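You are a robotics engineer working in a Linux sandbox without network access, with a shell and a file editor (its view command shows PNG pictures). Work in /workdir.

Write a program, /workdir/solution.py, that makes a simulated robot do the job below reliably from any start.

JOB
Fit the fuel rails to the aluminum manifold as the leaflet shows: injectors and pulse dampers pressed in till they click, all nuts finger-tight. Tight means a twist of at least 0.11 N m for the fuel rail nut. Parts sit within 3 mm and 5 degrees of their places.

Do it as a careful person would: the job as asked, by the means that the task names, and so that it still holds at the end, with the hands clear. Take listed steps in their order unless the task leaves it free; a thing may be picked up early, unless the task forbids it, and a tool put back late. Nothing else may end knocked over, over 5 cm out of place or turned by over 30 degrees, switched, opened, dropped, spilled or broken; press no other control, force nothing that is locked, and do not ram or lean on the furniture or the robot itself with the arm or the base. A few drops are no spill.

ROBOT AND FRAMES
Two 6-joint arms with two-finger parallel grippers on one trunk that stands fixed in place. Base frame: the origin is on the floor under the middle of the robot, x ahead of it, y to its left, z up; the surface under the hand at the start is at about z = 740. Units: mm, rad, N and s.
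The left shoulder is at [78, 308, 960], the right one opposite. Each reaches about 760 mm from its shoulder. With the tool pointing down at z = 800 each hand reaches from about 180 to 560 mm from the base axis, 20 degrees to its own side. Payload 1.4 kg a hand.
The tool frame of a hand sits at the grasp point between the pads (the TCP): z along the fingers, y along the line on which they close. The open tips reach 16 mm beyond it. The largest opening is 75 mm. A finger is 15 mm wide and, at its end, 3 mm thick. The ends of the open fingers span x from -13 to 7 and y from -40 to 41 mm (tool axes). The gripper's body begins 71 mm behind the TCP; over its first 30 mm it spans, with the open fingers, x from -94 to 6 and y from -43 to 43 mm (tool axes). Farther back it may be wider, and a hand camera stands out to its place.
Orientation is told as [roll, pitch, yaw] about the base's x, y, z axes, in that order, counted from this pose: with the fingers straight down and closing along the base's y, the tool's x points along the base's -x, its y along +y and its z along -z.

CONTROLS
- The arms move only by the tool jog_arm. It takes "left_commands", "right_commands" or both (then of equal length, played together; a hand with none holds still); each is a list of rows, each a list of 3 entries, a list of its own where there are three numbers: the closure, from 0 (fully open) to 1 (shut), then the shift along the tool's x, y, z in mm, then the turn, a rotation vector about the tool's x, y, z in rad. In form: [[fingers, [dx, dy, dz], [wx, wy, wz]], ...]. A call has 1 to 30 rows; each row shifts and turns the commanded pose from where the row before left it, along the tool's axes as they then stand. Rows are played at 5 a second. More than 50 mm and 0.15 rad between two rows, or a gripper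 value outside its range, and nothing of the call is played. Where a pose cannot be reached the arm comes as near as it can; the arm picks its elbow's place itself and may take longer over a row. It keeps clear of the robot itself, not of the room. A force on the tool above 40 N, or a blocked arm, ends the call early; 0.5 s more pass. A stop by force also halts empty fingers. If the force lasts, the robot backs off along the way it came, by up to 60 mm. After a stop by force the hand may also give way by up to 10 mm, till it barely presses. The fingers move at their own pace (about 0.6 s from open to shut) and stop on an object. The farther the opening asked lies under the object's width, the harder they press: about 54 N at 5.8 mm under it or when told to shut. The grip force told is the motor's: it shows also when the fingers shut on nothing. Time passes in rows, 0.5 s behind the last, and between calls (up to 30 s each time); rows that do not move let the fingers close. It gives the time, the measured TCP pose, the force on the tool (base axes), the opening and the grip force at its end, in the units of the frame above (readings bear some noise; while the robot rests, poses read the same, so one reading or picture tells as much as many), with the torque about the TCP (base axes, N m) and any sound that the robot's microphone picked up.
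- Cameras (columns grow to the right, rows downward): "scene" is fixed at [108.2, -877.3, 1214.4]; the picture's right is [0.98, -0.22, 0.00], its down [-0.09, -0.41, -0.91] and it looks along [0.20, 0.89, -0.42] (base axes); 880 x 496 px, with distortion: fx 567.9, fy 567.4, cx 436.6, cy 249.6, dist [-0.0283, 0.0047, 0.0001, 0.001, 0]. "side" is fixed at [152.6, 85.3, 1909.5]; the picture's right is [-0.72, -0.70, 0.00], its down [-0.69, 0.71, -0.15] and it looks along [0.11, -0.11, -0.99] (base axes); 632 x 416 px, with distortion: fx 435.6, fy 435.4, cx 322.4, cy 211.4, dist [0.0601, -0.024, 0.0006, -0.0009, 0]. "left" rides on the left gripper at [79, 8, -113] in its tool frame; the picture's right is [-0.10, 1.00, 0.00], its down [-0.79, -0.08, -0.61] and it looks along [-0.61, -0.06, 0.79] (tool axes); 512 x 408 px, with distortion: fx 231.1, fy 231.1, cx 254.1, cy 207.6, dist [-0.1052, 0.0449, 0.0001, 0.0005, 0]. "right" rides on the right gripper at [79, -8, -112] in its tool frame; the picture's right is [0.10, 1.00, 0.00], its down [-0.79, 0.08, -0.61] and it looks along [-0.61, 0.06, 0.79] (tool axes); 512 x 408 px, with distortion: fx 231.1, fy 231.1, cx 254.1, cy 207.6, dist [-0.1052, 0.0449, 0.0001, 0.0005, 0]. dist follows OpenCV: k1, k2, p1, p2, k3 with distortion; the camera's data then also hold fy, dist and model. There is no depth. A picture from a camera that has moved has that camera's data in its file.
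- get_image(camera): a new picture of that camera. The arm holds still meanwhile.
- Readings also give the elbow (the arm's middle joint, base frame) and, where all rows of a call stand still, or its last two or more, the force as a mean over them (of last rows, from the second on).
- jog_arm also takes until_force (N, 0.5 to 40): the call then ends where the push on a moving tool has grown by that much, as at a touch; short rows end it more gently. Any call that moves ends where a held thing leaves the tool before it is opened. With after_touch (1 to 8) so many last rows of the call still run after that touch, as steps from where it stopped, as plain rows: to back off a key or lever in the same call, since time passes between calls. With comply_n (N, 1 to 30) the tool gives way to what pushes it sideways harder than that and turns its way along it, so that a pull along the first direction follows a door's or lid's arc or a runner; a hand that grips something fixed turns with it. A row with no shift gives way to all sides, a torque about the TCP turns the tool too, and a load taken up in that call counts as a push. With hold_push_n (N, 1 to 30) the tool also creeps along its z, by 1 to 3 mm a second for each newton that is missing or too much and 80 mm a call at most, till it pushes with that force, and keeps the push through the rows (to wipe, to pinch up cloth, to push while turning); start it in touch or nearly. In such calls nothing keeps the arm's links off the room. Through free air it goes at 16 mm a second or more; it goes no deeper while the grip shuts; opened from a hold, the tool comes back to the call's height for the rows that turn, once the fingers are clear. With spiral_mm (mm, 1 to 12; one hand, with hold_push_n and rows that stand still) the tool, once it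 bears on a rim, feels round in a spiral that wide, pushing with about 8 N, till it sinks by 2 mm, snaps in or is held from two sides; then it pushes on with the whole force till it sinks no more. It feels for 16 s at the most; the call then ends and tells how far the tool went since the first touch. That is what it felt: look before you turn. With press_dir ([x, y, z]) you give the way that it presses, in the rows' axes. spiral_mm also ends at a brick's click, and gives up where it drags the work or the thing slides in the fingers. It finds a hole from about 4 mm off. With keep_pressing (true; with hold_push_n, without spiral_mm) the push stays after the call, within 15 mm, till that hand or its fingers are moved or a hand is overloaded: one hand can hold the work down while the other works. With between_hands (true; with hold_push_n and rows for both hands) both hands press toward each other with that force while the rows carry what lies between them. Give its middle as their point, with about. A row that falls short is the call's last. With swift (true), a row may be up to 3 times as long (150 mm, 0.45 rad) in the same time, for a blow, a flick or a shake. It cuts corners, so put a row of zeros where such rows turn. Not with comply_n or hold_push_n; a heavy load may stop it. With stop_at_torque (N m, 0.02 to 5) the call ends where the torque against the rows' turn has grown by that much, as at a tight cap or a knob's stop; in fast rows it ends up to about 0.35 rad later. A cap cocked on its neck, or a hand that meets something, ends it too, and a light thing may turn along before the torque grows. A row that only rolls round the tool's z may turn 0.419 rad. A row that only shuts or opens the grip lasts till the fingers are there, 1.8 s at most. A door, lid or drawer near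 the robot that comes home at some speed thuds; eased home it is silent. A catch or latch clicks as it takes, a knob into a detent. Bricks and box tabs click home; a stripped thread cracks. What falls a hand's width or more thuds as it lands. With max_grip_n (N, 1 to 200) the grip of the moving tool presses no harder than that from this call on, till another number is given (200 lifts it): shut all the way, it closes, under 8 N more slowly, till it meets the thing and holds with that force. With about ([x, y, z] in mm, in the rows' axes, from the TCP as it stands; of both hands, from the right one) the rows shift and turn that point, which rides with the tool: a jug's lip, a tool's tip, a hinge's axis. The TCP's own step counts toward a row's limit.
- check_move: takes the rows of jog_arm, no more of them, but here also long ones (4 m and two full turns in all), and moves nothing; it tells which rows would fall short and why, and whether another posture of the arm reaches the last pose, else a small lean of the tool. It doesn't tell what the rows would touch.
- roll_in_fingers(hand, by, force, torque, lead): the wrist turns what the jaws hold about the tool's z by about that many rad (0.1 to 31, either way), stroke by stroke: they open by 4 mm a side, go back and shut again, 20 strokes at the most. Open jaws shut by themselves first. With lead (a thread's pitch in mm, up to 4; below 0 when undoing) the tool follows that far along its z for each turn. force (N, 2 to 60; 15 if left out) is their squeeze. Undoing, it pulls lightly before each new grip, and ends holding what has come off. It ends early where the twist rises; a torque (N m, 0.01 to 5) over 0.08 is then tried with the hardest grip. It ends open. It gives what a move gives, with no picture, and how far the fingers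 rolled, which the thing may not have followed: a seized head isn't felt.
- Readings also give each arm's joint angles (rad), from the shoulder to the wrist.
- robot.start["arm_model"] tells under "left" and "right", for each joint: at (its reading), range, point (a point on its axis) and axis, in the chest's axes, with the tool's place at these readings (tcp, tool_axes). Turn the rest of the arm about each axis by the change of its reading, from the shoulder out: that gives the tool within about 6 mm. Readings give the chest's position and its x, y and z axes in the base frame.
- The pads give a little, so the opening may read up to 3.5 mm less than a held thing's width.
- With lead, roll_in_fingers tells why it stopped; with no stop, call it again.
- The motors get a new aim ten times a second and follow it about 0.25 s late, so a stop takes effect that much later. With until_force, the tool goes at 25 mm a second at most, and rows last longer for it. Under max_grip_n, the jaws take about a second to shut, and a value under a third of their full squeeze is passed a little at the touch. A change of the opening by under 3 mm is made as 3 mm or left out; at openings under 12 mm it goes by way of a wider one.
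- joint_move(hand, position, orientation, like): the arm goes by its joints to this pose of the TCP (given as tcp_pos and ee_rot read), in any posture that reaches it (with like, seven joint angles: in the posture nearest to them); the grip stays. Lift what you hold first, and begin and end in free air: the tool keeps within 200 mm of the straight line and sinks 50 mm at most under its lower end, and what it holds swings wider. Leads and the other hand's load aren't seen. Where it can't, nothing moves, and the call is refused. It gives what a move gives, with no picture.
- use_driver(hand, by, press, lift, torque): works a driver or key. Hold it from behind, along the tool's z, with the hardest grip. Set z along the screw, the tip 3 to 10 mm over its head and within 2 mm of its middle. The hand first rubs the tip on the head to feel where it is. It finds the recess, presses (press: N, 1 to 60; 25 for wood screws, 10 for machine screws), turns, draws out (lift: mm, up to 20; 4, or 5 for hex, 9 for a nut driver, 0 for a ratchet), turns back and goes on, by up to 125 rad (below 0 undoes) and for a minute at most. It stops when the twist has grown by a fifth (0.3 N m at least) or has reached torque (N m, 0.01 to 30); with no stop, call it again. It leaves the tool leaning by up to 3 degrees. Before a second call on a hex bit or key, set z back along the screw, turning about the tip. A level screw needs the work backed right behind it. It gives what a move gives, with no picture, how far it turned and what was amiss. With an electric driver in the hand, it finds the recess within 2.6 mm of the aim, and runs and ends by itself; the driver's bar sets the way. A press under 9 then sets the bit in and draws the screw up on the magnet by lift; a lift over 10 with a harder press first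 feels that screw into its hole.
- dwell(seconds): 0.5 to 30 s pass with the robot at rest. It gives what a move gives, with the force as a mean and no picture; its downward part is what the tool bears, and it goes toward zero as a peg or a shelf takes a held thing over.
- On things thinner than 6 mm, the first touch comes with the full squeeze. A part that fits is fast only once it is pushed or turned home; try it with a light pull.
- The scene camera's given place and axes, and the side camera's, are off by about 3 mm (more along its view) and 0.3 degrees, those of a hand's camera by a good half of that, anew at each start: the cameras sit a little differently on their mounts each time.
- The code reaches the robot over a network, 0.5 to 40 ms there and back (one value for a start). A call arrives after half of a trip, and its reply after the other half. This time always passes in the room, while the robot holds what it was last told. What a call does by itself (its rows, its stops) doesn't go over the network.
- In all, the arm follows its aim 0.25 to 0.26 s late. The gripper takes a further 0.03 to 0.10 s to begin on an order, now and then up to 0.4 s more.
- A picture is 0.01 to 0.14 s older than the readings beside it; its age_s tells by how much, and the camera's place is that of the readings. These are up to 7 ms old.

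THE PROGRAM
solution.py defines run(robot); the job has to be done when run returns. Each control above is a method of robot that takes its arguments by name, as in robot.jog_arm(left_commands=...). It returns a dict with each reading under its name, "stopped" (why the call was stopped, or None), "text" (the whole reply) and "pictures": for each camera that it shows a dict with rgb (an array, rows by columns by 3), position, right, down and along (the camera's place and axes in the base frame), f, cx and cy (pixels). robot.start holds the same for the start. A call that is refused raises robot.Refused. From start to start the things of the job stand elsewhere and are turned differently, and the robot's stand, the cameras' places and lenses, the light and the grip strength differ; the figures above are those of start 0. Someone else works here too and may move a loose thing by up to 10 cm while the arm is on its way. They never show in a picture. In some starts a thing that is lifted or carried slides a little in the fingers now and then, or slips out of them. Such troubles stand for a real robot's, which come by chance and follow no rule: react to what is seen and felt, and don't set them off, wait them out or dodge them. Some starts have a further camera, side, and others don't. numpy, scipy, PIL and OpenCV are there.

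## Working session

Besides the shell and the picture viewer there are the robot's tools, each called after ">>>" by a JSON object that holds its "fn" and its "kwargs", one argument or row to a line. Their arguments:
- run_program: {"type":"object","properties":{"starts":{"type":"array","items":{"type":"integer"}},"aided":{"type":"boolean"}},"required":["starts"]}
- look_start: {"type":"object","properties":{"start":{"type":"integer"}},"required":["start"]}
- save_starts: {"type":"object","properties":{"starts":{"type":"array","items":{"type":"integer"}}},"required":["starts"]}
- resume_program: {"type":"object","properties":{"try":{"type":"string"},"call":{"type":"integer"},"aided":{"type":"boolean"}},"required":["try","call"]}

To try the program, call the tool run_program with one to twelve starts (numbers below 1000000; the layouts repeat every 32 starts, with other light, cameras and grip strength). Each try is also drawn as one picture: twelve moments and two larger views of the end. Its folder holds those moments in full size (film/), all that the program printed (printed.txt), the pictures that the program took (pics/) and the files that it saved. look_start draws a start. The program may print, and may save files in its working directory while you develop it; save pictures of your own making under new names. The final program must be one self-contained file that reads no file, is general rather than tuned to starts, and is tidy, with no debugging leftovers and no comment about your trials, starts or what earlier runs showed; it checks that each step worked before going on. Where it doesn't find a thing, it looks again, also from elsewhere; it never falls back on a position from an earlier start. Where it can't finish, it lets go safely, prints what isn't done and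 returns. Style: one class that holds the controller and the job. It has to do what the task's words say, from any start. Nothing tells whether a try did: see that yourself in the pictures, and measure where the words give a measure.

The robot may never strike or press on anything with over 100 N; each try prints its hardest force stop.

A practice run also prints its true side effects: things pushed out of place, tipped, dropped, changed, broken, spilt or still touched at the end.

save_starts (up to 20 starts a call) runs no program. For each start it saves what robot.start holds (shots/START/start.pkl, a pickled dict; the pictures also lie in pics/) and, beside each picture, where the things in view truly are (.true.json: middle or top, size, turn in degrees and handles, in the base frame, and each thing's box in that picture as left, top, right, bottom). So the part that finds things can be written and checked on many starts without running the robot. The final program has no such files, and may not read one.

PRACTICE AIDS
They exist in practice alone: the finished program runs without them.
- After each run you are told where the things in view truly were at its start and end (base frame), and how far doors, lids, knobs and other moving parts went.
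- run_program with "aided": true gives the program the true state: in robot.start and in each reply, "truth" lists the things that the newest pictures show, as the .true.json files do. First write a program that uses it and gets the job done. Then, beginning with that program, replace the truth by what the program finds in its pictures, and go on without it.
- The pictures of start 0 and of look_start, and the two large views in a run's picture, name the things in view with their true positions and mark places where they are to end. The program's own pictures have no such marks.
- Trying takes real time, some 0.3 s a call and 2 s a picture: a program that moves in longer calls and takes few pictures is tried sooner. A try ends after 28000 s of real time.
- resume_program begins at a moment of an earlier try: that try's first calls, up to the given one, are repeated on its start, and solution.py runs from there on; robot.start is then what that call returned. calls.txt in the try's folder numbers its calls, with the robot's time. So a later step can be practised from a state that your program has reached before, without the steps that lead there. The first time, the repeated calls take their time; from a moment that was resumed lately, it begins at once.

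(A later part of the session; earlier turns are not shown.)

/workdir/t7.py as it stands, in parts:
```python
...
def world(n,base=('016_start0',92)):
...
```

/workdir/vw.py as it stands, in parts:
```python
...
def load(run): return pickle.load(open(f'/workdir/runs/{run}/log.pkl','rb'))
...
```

```bash
cd /workdir; cat src/b_arm.py | sed -n 1,200p | grep -v '^$' | cut -c1-170 | head -175; grep -n '^def ' src/a_geometry.py src/c_vision.py | cut -c1-170; cat src/z_dev.py; cat exp.py
```

```text
# ---------------------------------------------------------------------------
# The arms: their geometry, the errors of their readings, and the room they take
# ---------------------------------------------------------------------------
SIDES = {"left": 1, "right": -1}
JOINTS = [(2, (0, 0, 0)), (1, (20, 0, 0)), (1, (0, 0, 264)), (1, (245, 0, 60)), (0, (0, 0, -74)), (2, (0, 0, 0))]
FINGERS_DOWN = pose(np.diag([-1.0, 1.0, -1.0]))
FLANGE = shift(-44, 0, -166.3) @ FINGERS_DOWN
LOWEST = np.array([-2.4, -1.2, -1.1, -3.0, -1.5, -2.03])
HIGHEST = np.array([2.4, 2.0, 1.4, -0.06, 1.5, 2.03])
STRAIGHT = 1.33  # how far back the elbow turns till the arm is straight
MASSES = [(1, 1.2, (0, 0, 132)), (2, 1.0, (122, 0, 30)), (3, 0.45, (0, 0, -44)), (6, 0.9, (-40, 0, -105))]
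JOINT_STIFFNESS = np.array([80.0, 80.0, 80.0, 20.0, 10.0, 5.0])
JOINT_DELAY = np.array([0.06, 0.06, 0.06, 0.15, 0.18, 0.2])
DEAD_BAND = np.array([0.0065, 0.0065, 0.007, 0.01, 0.01, 0.01])
WIDEST = 75.0
TRUNK_GUARD = 1.0
BENCH = 740.0
# How far each unknown of an arm may be off: base, joint zeros, sag per N m, play, and the camera's mount.
ARM_SPREAD = np.r_[20, 20, 10, 0.02, 0.02, 0.002, np.full(6, 0.06), 1e-5, 0.001, 0.001, 0.01, 0.01, 1e-5,
                   np.full(6, 0.002), np.full(3, 1.2), np.full(3, 0.003)]
USUAL_ERRORS = np.r_[np.zeros(13), 0.0009, 0.0009, 0.009, 0.009, np.zeros(13)]
def spin(axis, angles):
    """Rotations about one coordinate axis, for any array of angles."""
    T = np.tile(np.eye(4), np.shape(angles) + (1, 1))
    i, j = (axis + 1) % 3, (axis + 2) % 3
    T[..., i, i] = T[..., j, j] = np.cos(angles)
    T[..., j, i] = np.sin(angles)
    T[..., i, j] = -T[..., j, i]
    return T
def shoulder(side):
    return np.array([60.0, 300.0 * side, 960.0])
def frames(side, angles):
    """The frames of the six joints and of the tool, for any array of joint angles."""
    T, chain = shift(shoulder(side)), []
    for k, (axis, offset) in enumerate(JOINTS):
        T = T @ shift(offset) @ spin(axis, angles[..., k])
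        chain.append(T)
    return np.stack(chain + [T @ FLANGE], -3)
def forward(side, angles):
    return frames(side, angles)[..., 6, :, :]
def backward(side, T):
    """The joint angles for any array of tool poses; NaN where out of reach."""
    wrist = T @ inverse(FLANGE)
    x, y, z = np.moveaxis(wrist[..., :3, 3] - shoulder(side), -1, 0)
    pan = np.arctan2(y, x)
    M = spin(2, -pan) @ wrist
    pitch = np.arctan2(M[..., 0, 2], M[..., 2, 2])
    out, up = np.hypot(x, y) - 20 + 74 * np.sin(pitch), z + 74 * np.cos(pitch)
    span = np.hypot(out, up)
    cosine = (264 ** 2 + span ** 2 - 245 ** 2 - 60 ** 2) / (2 * 264 * span)
    lift = np.arctan2(out, up) - np.arccos(np.where(np.abs(cosine) < 1, cosine, np.nan))
    slope = np.arctan2(60, 245) - np.arctan2(up - 264 * np.cos(lift), out - 264 * np.sin(lift))
    return np.stack([pan, lift, slope - lift, pitch - slope, -np.arcsin(np.clip(M[..., 1, 2], -1, 1)),
                     np.arctan2(M[..., 1, 0], M[..., 1, 1])], -1)
def slack(arm, angles):
    """The least distance of any joint from its limits, as read and as it truly stands; negative where out of reach.
    An offset that folds the wrist in leaves the elbow straighter and the wrist nearer its stop than they read.
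    """
    fold = max(arm.errors[9], 0.0)
    true = angles + arm.errors[6:12]
    true[..., 2] -= 0.8 * fold
    true[..., 3] += 0.42 * fold / np.maximum(np.sin(angles[..., 2] + STRAIGHT), 0.1)
    room = np.minimum(np.minimum(angles, true) - LOWEST, HIGHEST - np.maximum(angles, true))
    return np.nan_to_num(room.min(-1), nan=-1.0)
def joint_axes(chain):
    return np.stack([chain[..., k, :3, axis] for k, (axis, _) in enumerate(JOINTS)], -2)
def torques(chain, point, force):
    """The joints' torques, in N m, from a force at a point."""
    return (joint_axes(chain) * np.cross(point[..., None, :] - chain[..., :6, :3, 3], force)).sum(-1) / 1000
def weight_torques(side, angles):
    chain = frames(side, angles)
    return sum(torques(chain, (chain[..., link, :3, :] @ np.r_[place, 1]), -9.81 * mass * Z) * (np.arange(6) <= link)
               for link, mass, place in MASSES)
def joint_lag(arm, angles, ways, load=0.0):
    """How far the joints trail their commands as they move in these ways, with further torques to bear."""
    weight = weight_torques(arm.side, angles)
    friction = arm.friction + 0.16 * np.abs(weight - load) / JOINT_STIFFNESS
    return arm.droop + (load - 0.03 * weight) / JOINT_STIFFNESS + ways * friction
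def true_base(arm, errors):
    return shift(errors[:3]) @ turn(errors[3:6], shoulder(arm.side))
def true_frames(arm, angles, pull=0.0, errors=None):
    """Where the arm truly is at these readings; pull is each motor's way of pulling, from -1 to 1."""
    errors = arm.errors if errors is None else errors
    bend = errors[6:12] + errors[12:18] * weight_torques(arm.side, angles) + errors[18:24] * pull
    return true_base(arm, errors) @ frames(arm.side, angles + bend)
def true_mount(arm, errors=None):
    return nudged(arm.mount, (arm.errors if errors is None else errors)[24:])
def readings_for(arm, T, sag=True):
    """The readings at which the tool truly has these poses."""
    angles = backward(arm.side, inverse(true_base(arm, arm.errors)) @ T) - arm.errors[6:12]
    return angles - arm.errors[12:18] * weight_torques(arm.side, angles) if sag else angles
def usual_mount(side):
    right, along = unit([-0.0975 * side, 0.9952, 0]), unit([-0.6091, -0.0597 * side, 0.7909])
    down = unit(np.cross(along, right))
    return pose(np.array([right, down, np.cross(right, down)]).T, (78.96, 7.67 * side, -112.27))
def tool_at(point, yaw=0.0, lean=0.0, roll=0.0):
    """A tool pose that leans its fingers out along a heading and is rolled about them."""
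    return shift(point) @ spin(2, yaw) @ spin(1, -np.asarray(lean)) @ spin(2, roll) @ FINGERS_DOWN
# A finger's sections from its tip back: z, front x, back x and thickness, in the tool's axes.
FINGER = np.array([(14.7, 6.6, -5.0, 2.8), (-4, 7.1, -20.0, 5.3), (-22, 7.7, -31.6, 10.2),
                   (-44, 8.3, -52.0, 18.9), (-58, 8.7, -76.0, 21.0), (-71, 9.1, -90.0, 20.0)])
PALM = body([slab("robot", 51, 43, -92, -68, place=shift(-39, 0, 0)), rod("robot", 29, -200, -90, shift(-44, 0, 0))], 8)
FINGER_SHAPES = [body([solid("robot", [(x, side * y, z) for z, *xs, thick in pair for x in xs for y in (0, thick)])
                       for pair in zip(FINGER, FINGER[1:])]) for side in (-1, 1)]
def hand_scene(T, opening):
    return [(PALM, T)] + [(shape, T @ shift(0, side * opening / 2, 0)) for side, shape in zip((-1, 1), FINGER_SHAPES)]
def finger_balls():
    """Balls (x, y, z, radius) that fill the finger on the +y side, from its face outward."""
    balls = []
    for z in (13.3, 9, 4, -2, -9, -17, -27, -39, -52, -64):
        front, back, thick = (np.interp(-z, -FINGER[:, 0], FINGER[:, k]) for k in (1, 2, 3))
        count = int((front - back - thick) / (thick + 1.5)) + 2
        balls += [(x, thick / 2, z, thick / 2) for x in np.linspace(back + 0.6 * thick, front - thick / 2, count)]
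    return np.array(balls + [(x, 1.5, 14.6, 1.5) for x in (-5, 5)] + [(-84, 10, -63, 11)])
FINGER_BALLS = finger_balls()
HAND_BALLS = np.vstack([FINGER_BALLS * [1, -1, 1, 1], FINGER_BALLS,
                        [(x, y, -80, 15) for x in np.linspace(-79, 0, 4) for y in np.linspace(-31, 31, 4)],
                        [(-44, 0, z, 33) for z in (-110, -140, -170)],
                        [(x, x / 10, -128 + x / 9, 10) for x in (0, 20, 40, 60)], [(83, 8, -119, 20)]])
BALL_TRAVEL = np.sign(HAND_BALLS[:, 1]) * (np.arange(len(HAND_BALLS)) < 2 * len(FINGER_BALLS)) / 2
LINK_BALLS = [(1, (0, 0, z), 45) for z in (150, 210, 264)] + [
    (2, (x, 0, 60), 40) for x in (20, 75, 130, 185, 245)] + [(3, (0, 0, -40), 42), (3, (0, 0, -74), 42)]
LINK_SHAPES = [(1, body([rod("robot", 45, -30, 300, sides=8)], 99)),
               (2, body([rod("robot", 42, -30, 285, shift(0, 0, 55) @ turn(Y * np.pi / 2), 8)], 99)),
               (3, body([rod("robot", 45, -110, 30, sides=8)], 99)),
               (6, body([slab("robot", 52, 20, -145, -98, place=shift(52, 0, 0))], 99))]
TRUNK = body([slab("robot", 121, 432, 794, 857, place=shift(42, 0, 0)), rod("robot", 40, 857, 1900, shift(-53, 0, 0), 8),
              *[rod("robot", 48, 857, 990, shift(60, y, 0), 12) for y in (-300, 300)]], 99)
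def arm_balls(side, chain, opening, load=np.zeros((0, 4))):
    """Centres and radii of the balls of an arm and its load, for any array of postures.
    The radii hold a margin that grows with the distance from the fingertips.
    """
    hand = (HAND_BALLS[:, :3] + np.multiply.outer(np.multiply.outer(opening, BALL_TRAVEL), Y)) * [1, side, 1]
    axes, origin = np.swapaxes(chain[..., 6, :3, :3], -1, -2), chain[..., 6, None, :3, 3]
    centres = [hand @ axes + origin, load[:, :3] @ axes + origin]
    centres += [(chain[..., link, :3, :] @ np.r_[place, 1])[..., None, :] for link, place, _ in LINK_BALLS]
    margin = 0.045 * np.maximum(np.linalg.norm(HAND_BALLS[:, :3], axis=1) - 15, 0)
    return np.concatenate(centres, -2), np.r_[HAND_BALLS[:, 3] + margin, load[:, 3], [r for _, _, r in LINK_BALLS]]
def room_for(arm, angles, scene, opening, load=np.zeros((0, 4)), horizon=30.0):
    """The least clearance of an arm from a scene, from the bench and from the trunk, in each of these postures."""
    centres, radii = arm_balls(arm.side, true_frames(arm, angles), opening, load)
    gaps = centres[..., 2] - BENCH - radii
    for group in (radii < 12, radii >= 12):
        points = centres[..., group, :]
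        gap = clearance(points.reshape(-1, 3), scene, horizon + radii[group].max()).reshape(points.shape[:-1])
        gaps[..., group] = np.minimum(gaps[..., group], gap - radii[group])
    told = arm_balls(arm.side, frames(arm.side, angles), opening, load)[0]
    guard = clearance(told.reshape(-1, 3), [(TRUNK, np.eye(4))], 90).reshape(gaps.shape) - radii - TRUNK_GUARD
    return np.minimum(np.minimum(gaps, guard).min(-1), horizon)
src/a_geometry.py:18:def unit(v):
src/a_geometry.py:23:def pose(axes=np.eye(3), at=(0, 0, 0)):
src/a_geometry.py:29:def shift(*at):
src/a_geometry.py:33:def turn(vector, about=(0, 0, 0)):
src/a_geometry.py:39:def turn_of(T):
src/a_geometry.py:43:def inverse(T):
src/a_geometry.py:47:def apply(T, points):
src/a_geometry.py:51:def apply_all(poses, points):
src/a_geometry.py:56:def nudged(T, step):
src/a_geometry.py:61:def difference(A, B):
src/a_geometry.py:66:def angle_between(a, b):
src/a_geometry.py:70:def swing(a, b, about=(0, 0, 0)):
src/a_geometry.py:78:def wrap(angle):
src/a_geometry.py:82:def heading(v):
src/a_geometry.py:99:def solid(paint, points):
src/a_geometry.py:115:def lathe(paint, profile, place=np.eye(4), sides=24):
src/a_geometry.py:122:def rod(paint, radius, low, high, place=np.eye(4), sides=24):
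src/a_geometry.py:126:def slab(paint, half_x, half_y, low, high, corner=0.0, place=np.eye(4)):
src/a_geometry.py:133:def body(solids, spacing=2.0):
src/a_geometry.py:154:def cast(origin, directions, scene):
src/a_geometry.py:182:def clearance(points, scene, horizon=40.0):
src/c_vision.py:11:def view_of(picture):
src/c_vision.py:21:def project(view, points):
src/c_vision.py:34:def rays_of(view, pixels):
src/c_vision.py:41:def on_level(view, pixels, height):
src/c_vision.py:47:def inside(view, pixels, border=2.0):
src/c_vision.py:51:def sample(image, pixels):
src/c_vision.py:56:def in_sight(view):
src/c_vision.py:61:def shown(view, points, scene):
src/c_vision.py:68:def well_placed(cameras, points):
src/c_vision.py:77:def outline(view, shape, T, scene=(), most=700):
src/c_vision.py:107:def find_edges(view, edge, T, reach):
src/c_vision.py:129:def slopes(view, points, normal, centre):
src/c_vision.py:136:def stiffness(sigma_shift, sigma_turn, axes=np.eye(3)):
src/c_vision.py:142:def pivoted(prior, lever):
src/c_vision.py:148:def fit(views, shape, T, prior, scene=(), reaches=(8, 5, 3, 2), mean=None, most=500):


import pickle, sys, time, os
DEBUG = []
T0 = time.time()
JOB = [None]
HOOK = [lambda *a: 0]


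def tell(h):
    T=h.pose@h.grasp;a=h.site.anchor
    return f"{h.arm.name[0]}@{'rack' if a is RACK else 'seat' if a else ''}{h.pose[:2,3].round().astype(int)} t{np.degrees(np.arccos(np.clip(h.pose[2,2],-1,1))):.0f} l{np.degrees(np.arccos(-T[2,2])):.0f} w{h.width:.1f}"
np.set_printoptions(precision=2, suppress=True, linewidth=170)


def log(*words):
    job = JOB[0]
    print("%4.0f #%d" % (job.reply["clock"] if job else 0, getattr(getattr(job, "robot", 0), "calls", 0)), *words, flush=True)


def keep(view):
    view.number = JOB[0].robot.calls
    os.makedirs("views", exist_ok=True)
    slim = {k: x for k, x in vars(view).items() if k not in ("likeness", "own", "arm", "image")}
    slim.update(name=view.arm.name, errors=view.arm.errors.copy(), mount=view.arm.mount, side=view.arm.side,
                jpg=cv2.imencode(".png", np.clip(view.image + 0.5, 0, 255).astype(np.uint8))[1])
    pickle.dump(slim, open("views/%d.pkl" % view.number, "wb"))
from spy import *
LIMIT=1500
class J(Job):
    def attempt(s,*a):
        r=Job.attempt(s,*a);s.bad=getattr(s,'bad',0)+(not r)
        if s.bad>7: raise KeyboardInterrupt
        return r
    def start_nut(self,hold):
        arm, place = hold.arm, self.manifold @ hold.site.anchor.place
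        start, full, _ = self.stroke_of(arm, place, arm.grasp, self.scene())
        log('RANGE',np.degrees([start,full]))
        if full < 0.5: raise Mishap("the nut can't be turned in this grasp")
        hold.pose = place @ spin(2, start)
        place = self.hover(hold)
        log('EYE',unit((place@arm.grasp@arm.mount-place)[:3,3]))
        P=self.pecks(arm,place);A=np.array([unit(P[1][:3,3]),unit(P[3][:3,3]),Z])
        for k in range(12):
            width=min(full,[2.1,1.05,0.5][k%3])
            aim = P[[0,0,0,1,2,3,4,0,0,0,0,0][k]] @ place @ arm.grasp
            aim = self.settle(arm, shift(0, 0, 4) @ aim, 6 * Z, 0.7, inverse(arm.grasp)[:3, 3]) @ aim
            a=A@self.offset(arm,place)
            self.glide(arm, shift(0, 0, -3) @ aim, speed=0.1)
            b=A@self.offset(arm,place)
            self.glide(arm, *[place @ spin(2, -yaw) @ arm.grasp for yaw in np.linspace(0, width, 8)[1:]], speed=0.6, push=4.0)
            c=A@self.offset(arm,place)
            ok=self.holds_fast(arm)
            log('TRY',k,round(np.degrees(width)),a,b,c,ok)
            if ok:
                if k>=8: return False
                self.glide(arm, *[shift(0,0,.3)@place @ spin(2, -yaw) @ arm.grasp for yaw in np.linspace(width,-.1, 8)[1:]], speed=0.6, push=-1.0)
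                if self.holds_fast(arm): log('STILL FAST');return False
                self.rise(arm, place, 9)
            else:
                self.rise(arm, place, 9)
                self.glide(arm, *[shift(0, 0, 9) @ place @ spin(2, -yaw) @ arm.grasp for yaw in np.linspace(width, 0, 8)], speed=1.0)
        raise Mishap("the nut doesn't catch on its stud")
    def tighten(s,seat): seat.done=True
    def assemble(s):
        s.get_bearings();checkpoint(s,'bearings');n=start_no()
        for i in (n%3,3+(n+1)%3): s.fill(s.kinds['injector'],s.seats['injector'][i])
        for i in (n%2,2+(n+1)%2): s.fill(s.kinds['nut'],s.seats['nut'][i])
def run(robot):
    j=J(Spy(robot));core.JOB[0]=j;core.DEBUG=Dbg()
    try: j.run()
    except Exception: traceback.print_exc()
    log('END',round(time.time()-core.T0),'s real',round(time.process_time()),'s cpu')
```

```bash
cd /workdir; cat t13.py; cat ed.py; cat lg.sh; sed -n 148,175p src/c_vision.py; grep -h "TRY" runs/034_start{0,1,3,5}/out.txt | cut -c1-130 | head -40
```

```text
from spy import *
import glob
R=pickle.load(open('brass.pkl','rb'));K=part_kinds()
cls=lambda T:0 if T[2,2]>.8 else 1 if T[2,2]<-.8 else 2
ims=[];L=[]
for s,i,want,m in((12,1,1,3),(5,3,1,1),(5,2,2,1),(27,1,2,2),(2,3,0,1),(0,0,0,1)):
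    r=f'034_start{s}';n0=min(int(re.findall(r'state(\d+)',f)[0]) for f in glob.glob(f'runs/{r}/state*.pkl'));j=restore(None,r,n0)
    for x in sorted([x for x in R if x[:2]==(s,i)],key=lambda x:x[5])[:m]:
        v=view_at(r,x[4],j.arms);rad=int(min(60,7500/x[5]));box=around(v,x[3],rad);f=260/(2*rad)
        ims.append(zoom(u8(v),*box,f));L.append(f'{s}:{x[4]}')
        g=[g for g in x[8] if cls(g[0])==want][0];ims.append(draw(v,[(K['damper'].shape,g[0])],f=f,box=box,col=(0,0,255)));L.append(f'{g[1]:.2f} {g[2]:.2f} z{g[0][2,3]-BENCH:.0f}')
mont(ims,6,'a',L)
def sub(f,a,b):
    f='/workdir/src/'+f if '/' not in f else f
    s=open(f).read();assert s.count(a)==1,(s.count(a),a);open(f,'w').write(s.replace(a,b))
def between(f,a,b,new):
    "replace from the start of a up to (not including) b"
    f='/workdir/src/'+f if '/' not in f else f
    s=open(f).read();assert s.count(a)==1,(s.count(a),a);i=s.index(a);j=s.index(b,i+len(a)) if b else len(s);open(f,'w').write(s[:i]+new+s[j:])
#!/bin/sh
# lg.sh RUN : short account of each start
for d in runs/$1_start*; do echo "== $d $(grep -c DONE $d/out.txt) done; $(tail -1 $d/out.txt | cut -c1-80)"; grep -E "MISHAP|Not done|Error|WATCHDOG|REFUSED|thud|crack" $d/out.txt | cut -c1-${2:-130} | head -${3:-14}; done
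def fit(views, shape, T, prior, scene=(), reaches=(8, 5, 3, 2), mean=None, most=500):
    """Moves a body from T till its outline lies on the pictures' edges; prior ties it to mean.

    The score is the share of the visible outline that is found within about a pixel.
    """
    mean = T if mean is None else mean
    seen = np.zeros((6, 6))
    for reach in reaches:
        edges = [(view, outline(view, shape, T, scene, most)) for view in views]
        edges = [(view, edge, find_edges(view, edge, T, reach)) for view, edge in edges if len(edge.points) > 3]
        if not edges:
            return Record(pose=T, score=0.0, count=0.0, seen=seen, scores=[])
        for scale in (reach / 2, reach / 3, reach / 4):
            seen, pull, shares = np.zeros((6, 6)), np.zeros(6), []
            for view, edge, found in edges:
                points = apply(T, edge.points)
                miss = ((found.target - project(view, points)) * found.normal).sum(1)
                J = slopes(view, points, found.normal, T[:3, 3])
                weight = edge.weights * found.strength / (1 + (miss / scale) ** 2) ** 2 / (2 * scale) ** 2
                seen += J.T @ (J * weight[:, None])
                pull += J.T @ (weight * miss)
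                shares.append((edge.weights @ (found.strength * np.exp(-0.5 * (miss / 0.9) ** 2)), edge.weights.sum()))
            T = nudged(T, np.linalg.solve(seen + prior, pull - prior @ difference(T, mean)))
    matched, count = np.sum(shares, axis=0)
    return Record(pose=T, score=matched / count, count=count, seen=seen, scores=[m / c for m, c in shares])

 407 #208 TRY 0 120 [0.29 1.88 0.17] [0.28 0.46 0.  ] [-1.18 -1.1  -2.15] True
 433 #220 TRY 1 60 [0.67 0.7  1.7 ] [ 0.41  0.23 -0.27] [-0.24  0.19 -1.08] True
 452 #229 TRY 2 29 [ 0.26 -0.15  2.37] [0.91 0.26 2.05] [-1.35 -1.48  2.42] False
 469 #237 TRY 3 120 [ 1.18 -0.25  4.05] [ 2.19 -1.13  2.  ] [-8.24  0.9   1.45] False
 488 #246 TRY 4 60 [0.24 0.47 4.37] [-2.6  -2.19  1.4 ] [-5.51 -1.05  2.12] False
 502 #254 TRY 5 29 [-0.09  1.21  3.21] [0.52 0.46 1.82] [-1.33 -1.16  1.7 ] False
 522 #264 TRY 6 120 [ 1.49 -3.34  6.08] [ 1.03 -3.08  1.53] [-8.29 -0.01  1.06] False
 541 #273 TRY 7 60 [0.03 1.15 1.9 ] [ 0.25  0.83 -0.82] [-0.54  0.23 -0.85] True
 562 #284 TRY 8 29 [ 2.09 -0.23  4.44] [-2.66 -2.08  1.94] [-4.44 -2.24  1.45] False
 581 #294 TRY 9 120 [-0.17  0.6   1.89] [ 0.67 -0.29  2.17] [-8.1   0.45  1.08] False
 599 #303 TRY 10 60 [ 1.1  -0.45  4.52] [ 0.44 -0.27  1.83] [-4.6  -2.14  2.31] False
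 613 #310 TRY 11 29 [ 0.64 -0.08  4.66] [ 0.45 -1.36  1.82] [-2.01 -2.84  1.44] False
 635 #323 TRY 0 120 [0.47 0.35 2.66] [0.7  0.03 2.73] [-6.16  0.5   2.04] False
 653 #331 TRY 1 60 [ 0.55 -0.17  5.35] [-0.07 -2.08  2.16] [-4.27 -3.04  2.56] False
 668 #340 TRY 2 29 [0.45 0.13 2.42] [ 0.44 -0.33  2.55] [-1.33 -2.37  2.24] False
 687 #350 TRY 3 120 [ 0.34 -1.09  2.46] [ 1.99 -2.37  2.42] [-6.69 -2.76  1.95] False
 705 #359 TRY 4 60 [-0.54  1.8   2.84] [-2.77 -0.4   0.5 ] [-1.9   1.48  0.86] True
 725 #370 TRY 5 29 [-2.56 -0.11  1.2 ] [-2.59 -0.17  1.21] [-2.85  1.19 -0.24] True
 750 #382 TRY 6 120 [-2.23 -0.31  2.06] [-2.02 -0.54  1.76] [-0.01  1.35  0.38] True
 777 #394 TRY 7 60 [-1.72 -0.39  2.45] [-1.65 -0.51  2.13] [-1.32  0.89  2.49] False
 792 #403 TRY 8 29 [1.06 0.82 4.03] [0.71 0.11 3.97] [-1.71  0.29  1.  ] True
 886 #450 TRY 0 50 [4.39 1.69 1.23] [1.77 2.87 0.18] [ 2.85  3.52 -0.16] False
 903 #459 TRY 1 50 [0.77 0.56 5.73] [-1.22 -2.13  1.54] [1.97 2.22 0.89] False
 918 #468 TRY 2 29 [1.12 4.04 5.02] [-2.44 -1.77  2.98] [0.11 1.51 0.63] False
 933 #477 TRY 3 50 [2.93 5.34 4.11] [1.33 3.31 1.2 ] [3.03 2.75 0.64] False
 950 #486 TRY 4 50 [0.84 0.14 7.  ] [-4.29 -3.12  3.38] [-0.06  3.66  0.52] False
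 965 #495 TRY 5 29 [2.53 1.85 7.13] [-1.08  0.48  0.77] [0.79 1.09 0.93] False
 980 #504 TRY 6 50 [2.14 0.15 5.79] [-2.2  -2.58  1.04] [0.7  0.23 0.69] False
 995 #513 TRY 7 50 [0.58 0.31 7.87] [-2.75 -2.04  4.1 ] [0.33 1.68 0.88] False
1010 #522 TRY 8 29 [1.17 0.88 7.06] [-1.94  0.21  1.06] [0.33 1.92 0.93] False
1024 #531 TRY 9 50 [-0.3   1.79  4.66] [-1.98 -1.56  3.2 ] [1.56 0.18 0.76] False
1039 #540 TRY 10 50 [-0.56  0.96  9.01] [-3.59 -3.61  6.26] [1.41 0.82 0.97] False
1054 #549 TRY 11 29 [-0.15  0.32  7.6 ] [-0.88  1.13  1.72] [0.76 0.73 1.09] False
1078 #562 TRY 0 55 [-1.21  0.85 12.55] [2.95 2.78 5.1 ] [-0.52  0.16 -1.94] True
1098 #573 TRY 1 55 [-1.46 -0.68 16.44] [2.41 0.48 4.09] [-0.55  0.24 -1.96] True
1116 #584 TRY 2 29 [-0.47  0.55 15.22] [ 1.35 -0.32  3.18] [ 1.16 -0.88 -1.86] True
1133 #595 TRY 3 55 [ 1.75  1.3  14.85] [ 3.14 -1.28  2.38] [-0.76 -0.55 -2.16] True
1151 #606 TRY 4 55 [-1.72 -2.45  6.13] [1.46 1.84 3.6 ] [-1.59 -0.1  -1.53] True
1168 #617 TRY 5 29 [ 0.71  4.1  12.86] [ 0.74 -0.31  0.51] [ 0.52 -0.54 -1.24] True
1186 #628 TRY 6 55 [-0.82 -3.49  3.7 ] [ 1.15 -1.36  0.42] [-1.27 -0.29 -1.49] True
```

```bash
cd /workdir; cat t7.py | head -40; python3 - <<'E'
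import pickle
T=pickle.load(open('truth.pkl','rb'))
print(type(T),len(T))
for n in range(32):
    t=T[n]
    m=[x for x in t if 'manifold' in x['name']][0]
    print(n,[round(v) for v in (m.get('middle') or m.get('top'))],end=' | ')
E
for s in 0 1 2 3 5 6 7 9 10 12 13 27; do echo "$s: $(grep -E 'TRY|RANGE' runs/034_start$s/out.txt | awk '{if($3=="RANGE")printf " | "; else printf "%s", ($NF=="True")?"+":"-"}')"; done
```

```text
from spy import *
TR=pickle.load(open('truth.pkl','rb'))
def world(n,base=('016_start0',92)):
    "a job with the true layout n"
    j=restore(None,*base);s=pickle.load(open(f'shots/{n}/start.pkl','rb'));j.robot=Record(start=s,calls=0);lg=core.log;core.log=lambda *a:0
    j.seats=seats();j.parts=[];j.manifold=None;V=j.fixed_views(False);j.find_manifold(V);j.manifold=shift(*(j.manifold[:2,3]/50).round()*50,740)
    for v in V: v.wood=wood_tint(v)
    j.find_leaflet(V);core.log=lg
    j.boards=[(b,j.manifold@shift(*b.usual,0)) for b in (RACK,TRAY)];j.parts=[]
    for t in TR[n]:
        k=j.kinds[[x for x in ('injector','spacer','nut','damper','rail') if x in t['name']][0]]
        if t['tilt']<20: T=spin(2,np.radians(t['yaw']));z=t['foot_top_z'][0]
        elif t['tilt']>160: T=spin(0,np.pi);z=t['foot_top_z'][1]
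        else:
            T=resting(k,k.rests[1] if k.name=='injector' else k.rests[-1],740);z=T[2,3]
            if k.name=='injector': T=spin(2,np.radians(t['yaw'])-heading(T[:3,0]))@T
        T[2,3]=z;T[:2,3]+=np.array(t['centre'][:2])-apply(T,k.shape.middle)[:2]
        j.parts.append(Record(kind=k,pose=T,seat=None,shunned=[],merit=1,worth=1))
    for i,(b,T) in enumerate(j.boards):
        for d in sorted(itertools.product(range(-30,31,6),repeat=2),key=lambda d:np.hypot(*d)):
            U=shift(*d,0)@T
            if min(clearance(apply(p.pose,p.kind.spots),[(b.shape,U)]).min() for p in j.parts if apply(p.pose,p.kind.shape.corners)[:,2].min()<741)>3: j.boards[i]=(b,U);break
    return j
def draw_world(j,f=1.2,marks=()):
    im=np.full((int(620*f),int(1300*f),3),60,np.uint8);px=lambda p:np.int32(np.c_[650-p[:,1],760-p[:,0]]*f)
    for s,T in sorted(j.scene(),key=lambda x:-x[0].radius):
        for o in s.solids: cv2.fillConvexPoly(im,cv2.convexHull(px(apply(T,o.corners))),list(PAINTS.values())[o.paint])
    for m in marks: cv2.circle(im,tuple(map(int,px(m[None])[0])),int(45*f),(255,255,0),1)
    return im
if __name__=='__main__':
  for n in eval(sys.argv[1]):
    j=world(n);out=[];t=time.time()
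    for name in sys.argv[2].split(','):
        k=j.kinds[name]
        for other in j.kinds:
            if other==name: break
            for s in j.seats[other]:
                if s.part is None:
                    p=(j.loose(j.kinds[other]) or [None])[0]
                    if p: p.pose=j.manifold@s.place;p.seat=s;s.part=p
<class 'dict'> 32
0:  | ++-----+---- | ----+++-+ | ------------ | ++++++++
1:  | ----+------- | --+-+------+ | +
2:  | +++-++-++ | + | + | +
3:  | +----------- | -+++++--+ | +
5:  | ++++++--+ | +
6:  | +++++++--+ | ----+---+
7:  | + | --+ |  |  | ++--+++++ | +
9:  | +-++ | ------------ | --------+ | -+-++++++
10:  | ++++++++-+ | +
12:  | ++--+++++ | ++-+-----+
13:  | ------------ | ----++-----+ | +
27:  | ------------ | ------------ | +---+++++ | ----+ | -------Traceback (most recent call last):
  File "<stdin>", line 6, in <module>
IndexError: list index out of range
```

```bash
cd /workdir; grep -l "left the tool" runs/0{2,3}*/out.txt | while read f; do echo "$f: $(grep -c 'MISHAP.*left the tool' $f) of $(grep -c ' shut ' $f) grasps"; grep -B3 "MISHAP.*left the tool" $f | cut -c1-150 | head -12; done | head -70; echo; for r in 032 033 034; do echo $r $(cat runs/${r}_*/out.txt | grep -c ' shut '); done; python3 - <<'E'
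import sys;sys.path.insert(0,'/workdir')
from t7 import *
print([(n,tuple(int(v) for v in world(n).manifold[:2,3])) for n in range(32)])
E
```

```text
runs/029_start0/out.txt: 0 of 6 grasps
runs/032_start13/out.txt: 1 of 25 grasps
 447 #198    grasp 0 0.57 88 [-0.06  0.25  0.5 ] [-0.45 -0.11  1.73]
 447 #198 PLAN 2.3 l@seat[471  42] t0 l24 w29.3
 447 #199 jog_arm stopped in row 5 (left hand): the held thing left the tool; the commanded pose is now the measured one >> stopped in row 5 (left han
 450 #200 MISHAP deliver stopped in row 5 (left hand): the held thing left the tool; the commanded pose is now the measured one
runs/032_start5/out.txt: 1 of 24 grasps
 786 #403    grasp 0 0.57 149 [-0.88 -0.09 -0.63] [1.13 1.35 0.3 ]
 786 #403 PLAN 6.3 l@rack[431 421] t0 l56 w29.1 | l@rack[431 421] t0 l12 w28.9 | l@seat[380 189] t0 l12 w28.9
 786 #404 jog_arm stopped in row 7 (left hand): the held thing left the tool; the commanded pose is now the measured one >> stopped in row 7 (left han
 790 #405 MISHAP deliver stopped in row 7 (left hand): the held thing left the tool; the commanded pose is now the measured one
runs/033_start0/out.txt: 3 of 30 grasps
 541 #271    grasp 7 0.41 91 [ 0.79 -0.11  1.2 ] [-2.    1.33  0.94]
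 541 #271 PLAN 6.3 l@rack[326 374] t0 l51 w29.1 | l@rack[326 374] t0 l12 w28.9 | l@seat[333  52] t0 l12 w28.9
 541 #272 jog_arm stopped in row 13 (left hand): the held thing left the tool; the commanded pose is now the measured one >> stopped in row 13 (left h
 546 #273 MISHAP deliver stopped in row 13 (left hand): the held thing left the tool; the commanded pose is now the measured one
--
1453 #747    stroke 6 4.9 [-0.7  -0.51 -1.1 ] [12.1 12.1] 0.09
1463 #752       settle 3 [-1.61 -2.03 -6.4 ]
1463 #753 jog_arm stopped in row 1 (right hand): the held thing left the tool; the commanded pose is now the measured one >> stopped in row 1 (right h
1465 #754 MISHAP tighten stopped in row 1 (right hand): the held thing left the tool; the commanded pose is now the measured one
--
2007 #999    stroke 0 0.0 [ -0.97   0.85 -25.85] [13.9 13.6 12.4 13.9] 0.24
2013 #1003       settle 2 [-0.34 -0.93  0.1 ]
runs/033_start5/out.txt: 2 of 9 grasps
 897 #487    grasp 0 0.63 98 [ 0.33 -0.3  -1.17] [-0.58  1.56 -0.32]
 897 #487 PLAN 7.6 l@rack[431 421] t0 l59 w28.4 | l@rack[431 421] t0 l24 w29.8 | l@seat[512  99] t0 l24 w29.8
 897 #488 jog_arm stopped in row 6 (left hand): the held thing left the tool; the commanded pose is now the measured one >> stopped in row 6 (left han
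 900 #489 MISHAP deliver stopped in row 6 (left hand): the held thing left the tool; the commanded pose is now the measured one
--
 916 #500    grasp 7 0.54 79 [-0.22 -0.52 -0.24] [-3.57 -1.78  3.34]
 916 #500 PLAN 6.2 l@rack[373 421] t0 l43 w29.1 | l@rack[373 421] t0 l40 w28.9 | l@seat[512  99] t0 l40 w28.9
 916 #501 jog_arm stopped in row 6 (left hand): the held thing left the tool; the commanded pose is now the measured one >> stopped in row 6 (left han
 920 #502 MISHAP deliver stopped in row 6 (left hand): the held thing left the tool; the commanded pose is now the measured one
runs/034_start27/out.txt: 1 of 9 grasps
1034 #555    pull 2.128189653605432
1034 #555 TRY 4 60 [-0.67  0.72  3.52] [-1.04  0.48  2.29] [-1.34 -0.14  1.3 ] True
1042 #558 jog_arm stopped in row 2 (right hand): the held thing left the tool; the commanded pose is now the measured one >> stopped in row 2 (right h
1044 #559 MISHAP deliver stopped in row 2 (right hand): the held thing left the tool; the commanded pose is now the measured one
runs/034_start6/out.txt: 1 of 10 grasps
 227 #109    grasp 7 0.05 56 [-0.4  -0.01 -0.22] [-0.22  0.52  0.24]
 227 #109 PLAN 6.2 l@rack[326 257] t0 l40 w30.4 | l@rack[326 257] t0 l40 w28.9 | l@seat[464 -95] t0 l40 w28.9
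 227 #110 jog_arm stopped in row 1 (left hand): the held thing left the tool; the commanded pose is now the measured one >> stopped in row 1 (left han
 230 #111 MISHAP deliver stopped in row 1 (left hand): the held thing left the tool; the commanded pose is now the measured one
runs/034_start9/out.txt: 1 of 9 grasps
 570 #291 TRY 3 60 [ 0.61 -0.42  2.51] [ 5.81 -0.22  2.42] [ 0.97 -5.48  0.99] True
 570 #292 jog_arm stopped in row 13 (left hand): the held thing left the tool; the commanded pose is now the measured one >> stops so far: 1 / stopped
 574 #293 joint_move None >> stops so far: 1
 575 #293 MISHAP deliver stopped in row 13 (left hand): the held thing left the tool; the commanded pose is now the measured one

032 113
033 95
034 110
[(0, (400, 50)), (1, (400, -50)), (2, (400, 50)), (3, (400, 0)), (4, (500, 50)), (5, (450, 100)), (6, (400, 0)), (7, (400, 0)), (8, (550, -100)), (9, (550, 50)), (10, (400, -100)), (11, (500, -100)), (12, (450, 0)), (13, (400, 50)), (14, (550, 100)), (15, (450, 50)), (16, (500, 0)), (17, (400, 0)), (18, (450, 0)), (19, (500, -100)), (20, (400, -100)), (21, (400, 50)), (22, (400, 100)), (23, (450, -100)), (24, (450, 100)), (25, (400, -50)), (26, (400, 100)), (27, (450, 0)), (28, (450, 50)), (29, (500, 50)), (30, (400, -50)), (31, (550, 100))]
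```

```bash
cd /workdir; cat t11.py | cut -c1-260; echo ----; cat t12.py | cut -c1-260; echo ---; cat t10.py | cut -c1-260 | head -20
```

```text
from spy import *
import glob,multiprocessing as mp
def work(s):
    out=[]
    r=f'034_start{s}';n0=min(int(re.findall(r'state(\d+)',f)[0]) for f in glob.glob(f'runs/{r}/state*.pkl'))
    j=restore(None,r,n0);parts=[p for p in j.parts if p.kind.paint=='brass']
    txt=open(f'runs/{r}/out.txt').read();late=[int(x) for x in re.findall(r'#(\d+)    confirm nut',txt)][:2]
    for n in [n for n in numbers(r) if n<=n0 or n in late]:
        v=view_at(r,n,j.arms);v.wood=wood_tint(v);mask_known(v,j.scene(without=j.loose()))
        for patch in patches(v,j.kinds['nut'],330)+[p for p in patches(v,j.kinds['damper'],330) if p.area>=9*150]:
            ps=[p for p in parts if touches(v,p,patch)]
            if len(ps)!=1: continue
            p=ps[0];kind=p.kind;c=apply(p.pose,kind.shape.middle);d=np.linalg.norm(v.pose[:3,3]-c);el=(v.pose[2,3]-c[2])/d
            if not well_placed(v.pose,c[None])[0] and n not in late: continue
            rests=[resting(kind,rest,level) for rest in kind.rests for level in j.levels_at(patch.spot,20)]
            tries=[(kind,T) for rest in rests for T in guesses(v,kind,patch,[rest],2)]
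            if kind.name=='nut': tries+=[(kind,T@spin(2,a)) for _,T in tries if abs(T[2,2])>.9 for a in(.35,.7)]
            f=best_rest(v,patch,tries,j.scene(without=j.loose()))
            if f: out.append((s,[q is p for q in parts].index(True),kind.name,c,n,d,el,unit(v.pose[:3,3]-c),[(g.pose,g.misfit,g.merit,g.score,g.visible) for g in [f]+f.rivals]))
    return out
if __name__=='__main__':
    with mp.Pool(2) as P: R=sum(P.map(work,(0,1,2,3,5,6,7,9,10,12,13,27),1),[])
    pickle.dump(R,open('brass.pkl','wb'));print(len(R))
----
from dev import *
R=pickle.load(open('brass.pkl','rb'));K=part_kinds()
cls=lambda T:0 if T[2,2]>.8 else 1 if T[2,2]<-.8 else 2
true={('damper',5,2):2,('damper',5,3):1,('damper',12,1):1,('damper',27,1):2,('nut',3,4):2,('nut',27,2):2}
for name in('damper','nut'):
  C=K[name].spots.mean(0)
  for w,cap in((0,0),(.002,.2),(.004,.3),(.008,.3)):
    bad=[];n=0
    for key,g in itertools.groupby(sorted([r for r in R if r[2]==name],key=lambda r:r[:2]+(r[5],)),lambda r:r[:2]):
        g=list(g)
        for a in g:
          for b in g:
            if a[4]==b[4] or a[7]@b[7]>.85 or b[5]>a[5]+40 or a[6]<.6: continue
            p=apply(a[8][0][0],C);ray=a[7]
            def cost(f):
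                q=apply(f[0],C)-p;off=np.linalg.norm(np.cross(q,ray))
                return f[1]-.6*f[2]+min(w*off**2,cap)+[0,.05,.02][cls(f[0])]
            f=min(b[8],key=cost);n+=1
            if cls(f[0])!=true.get((name,*key),0): bad.append((key,round(b[5]),round(b[6],1),cls(f[0])))
    print(name,w,n,len(bad),[(k,d,float(e),c) for k,d,e,c in bad][:14])
---
from spy import *
import glob
name=sys.argv[1];ims=[];L=[]
for s in (0,1,2,3,5,6,7,9,10,12,13,27):
    r=f'034_start{s}';n0=min(int(re.findall(r'state(\d+)',f)[0]) for f in glob.glob(f'runs/{r}/state*.pkl'))
    j=restore(None,r,n0);V=[(n,view_at(r,n,j.arms)) for n in numbers(r) if n<=n0]
    for p in [p for p in j.parts if p.kind.name==name]:
        c=apply(p.pose,p.kind.shape.middle);got=[]
        for n,v in V:
            u=project(v,c);d=np.linalg.norm(v.pose[:3,3]-c);el=(v.pose[2,3]-c[2])/d
            if 40<u[0]<470 and 30<u[1]<240 and d<380 and apply(inverse(v.pose),c)[2]>0 and shown(v,c[None],j.scene(without=j.loose()))[0]: got.append((d*(1+2*abs(el-.7)),n,v))
        got.sort(key=lambda g:g[0])
        for k in range(2):
            d,n,v=got[min(k,len(got)-1)];R=14 if name=='nut' else 28;ims.append(zoom(u8(v),*around(v,c,R),140//(2*R) if name=='nut' else 3));L.append(f'{s}:{n} up{p.pose[2,2]:.0f}')
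mont(ims,12 if name=='nut' else 8,'a' if name=='nut' else 'b',L)
```

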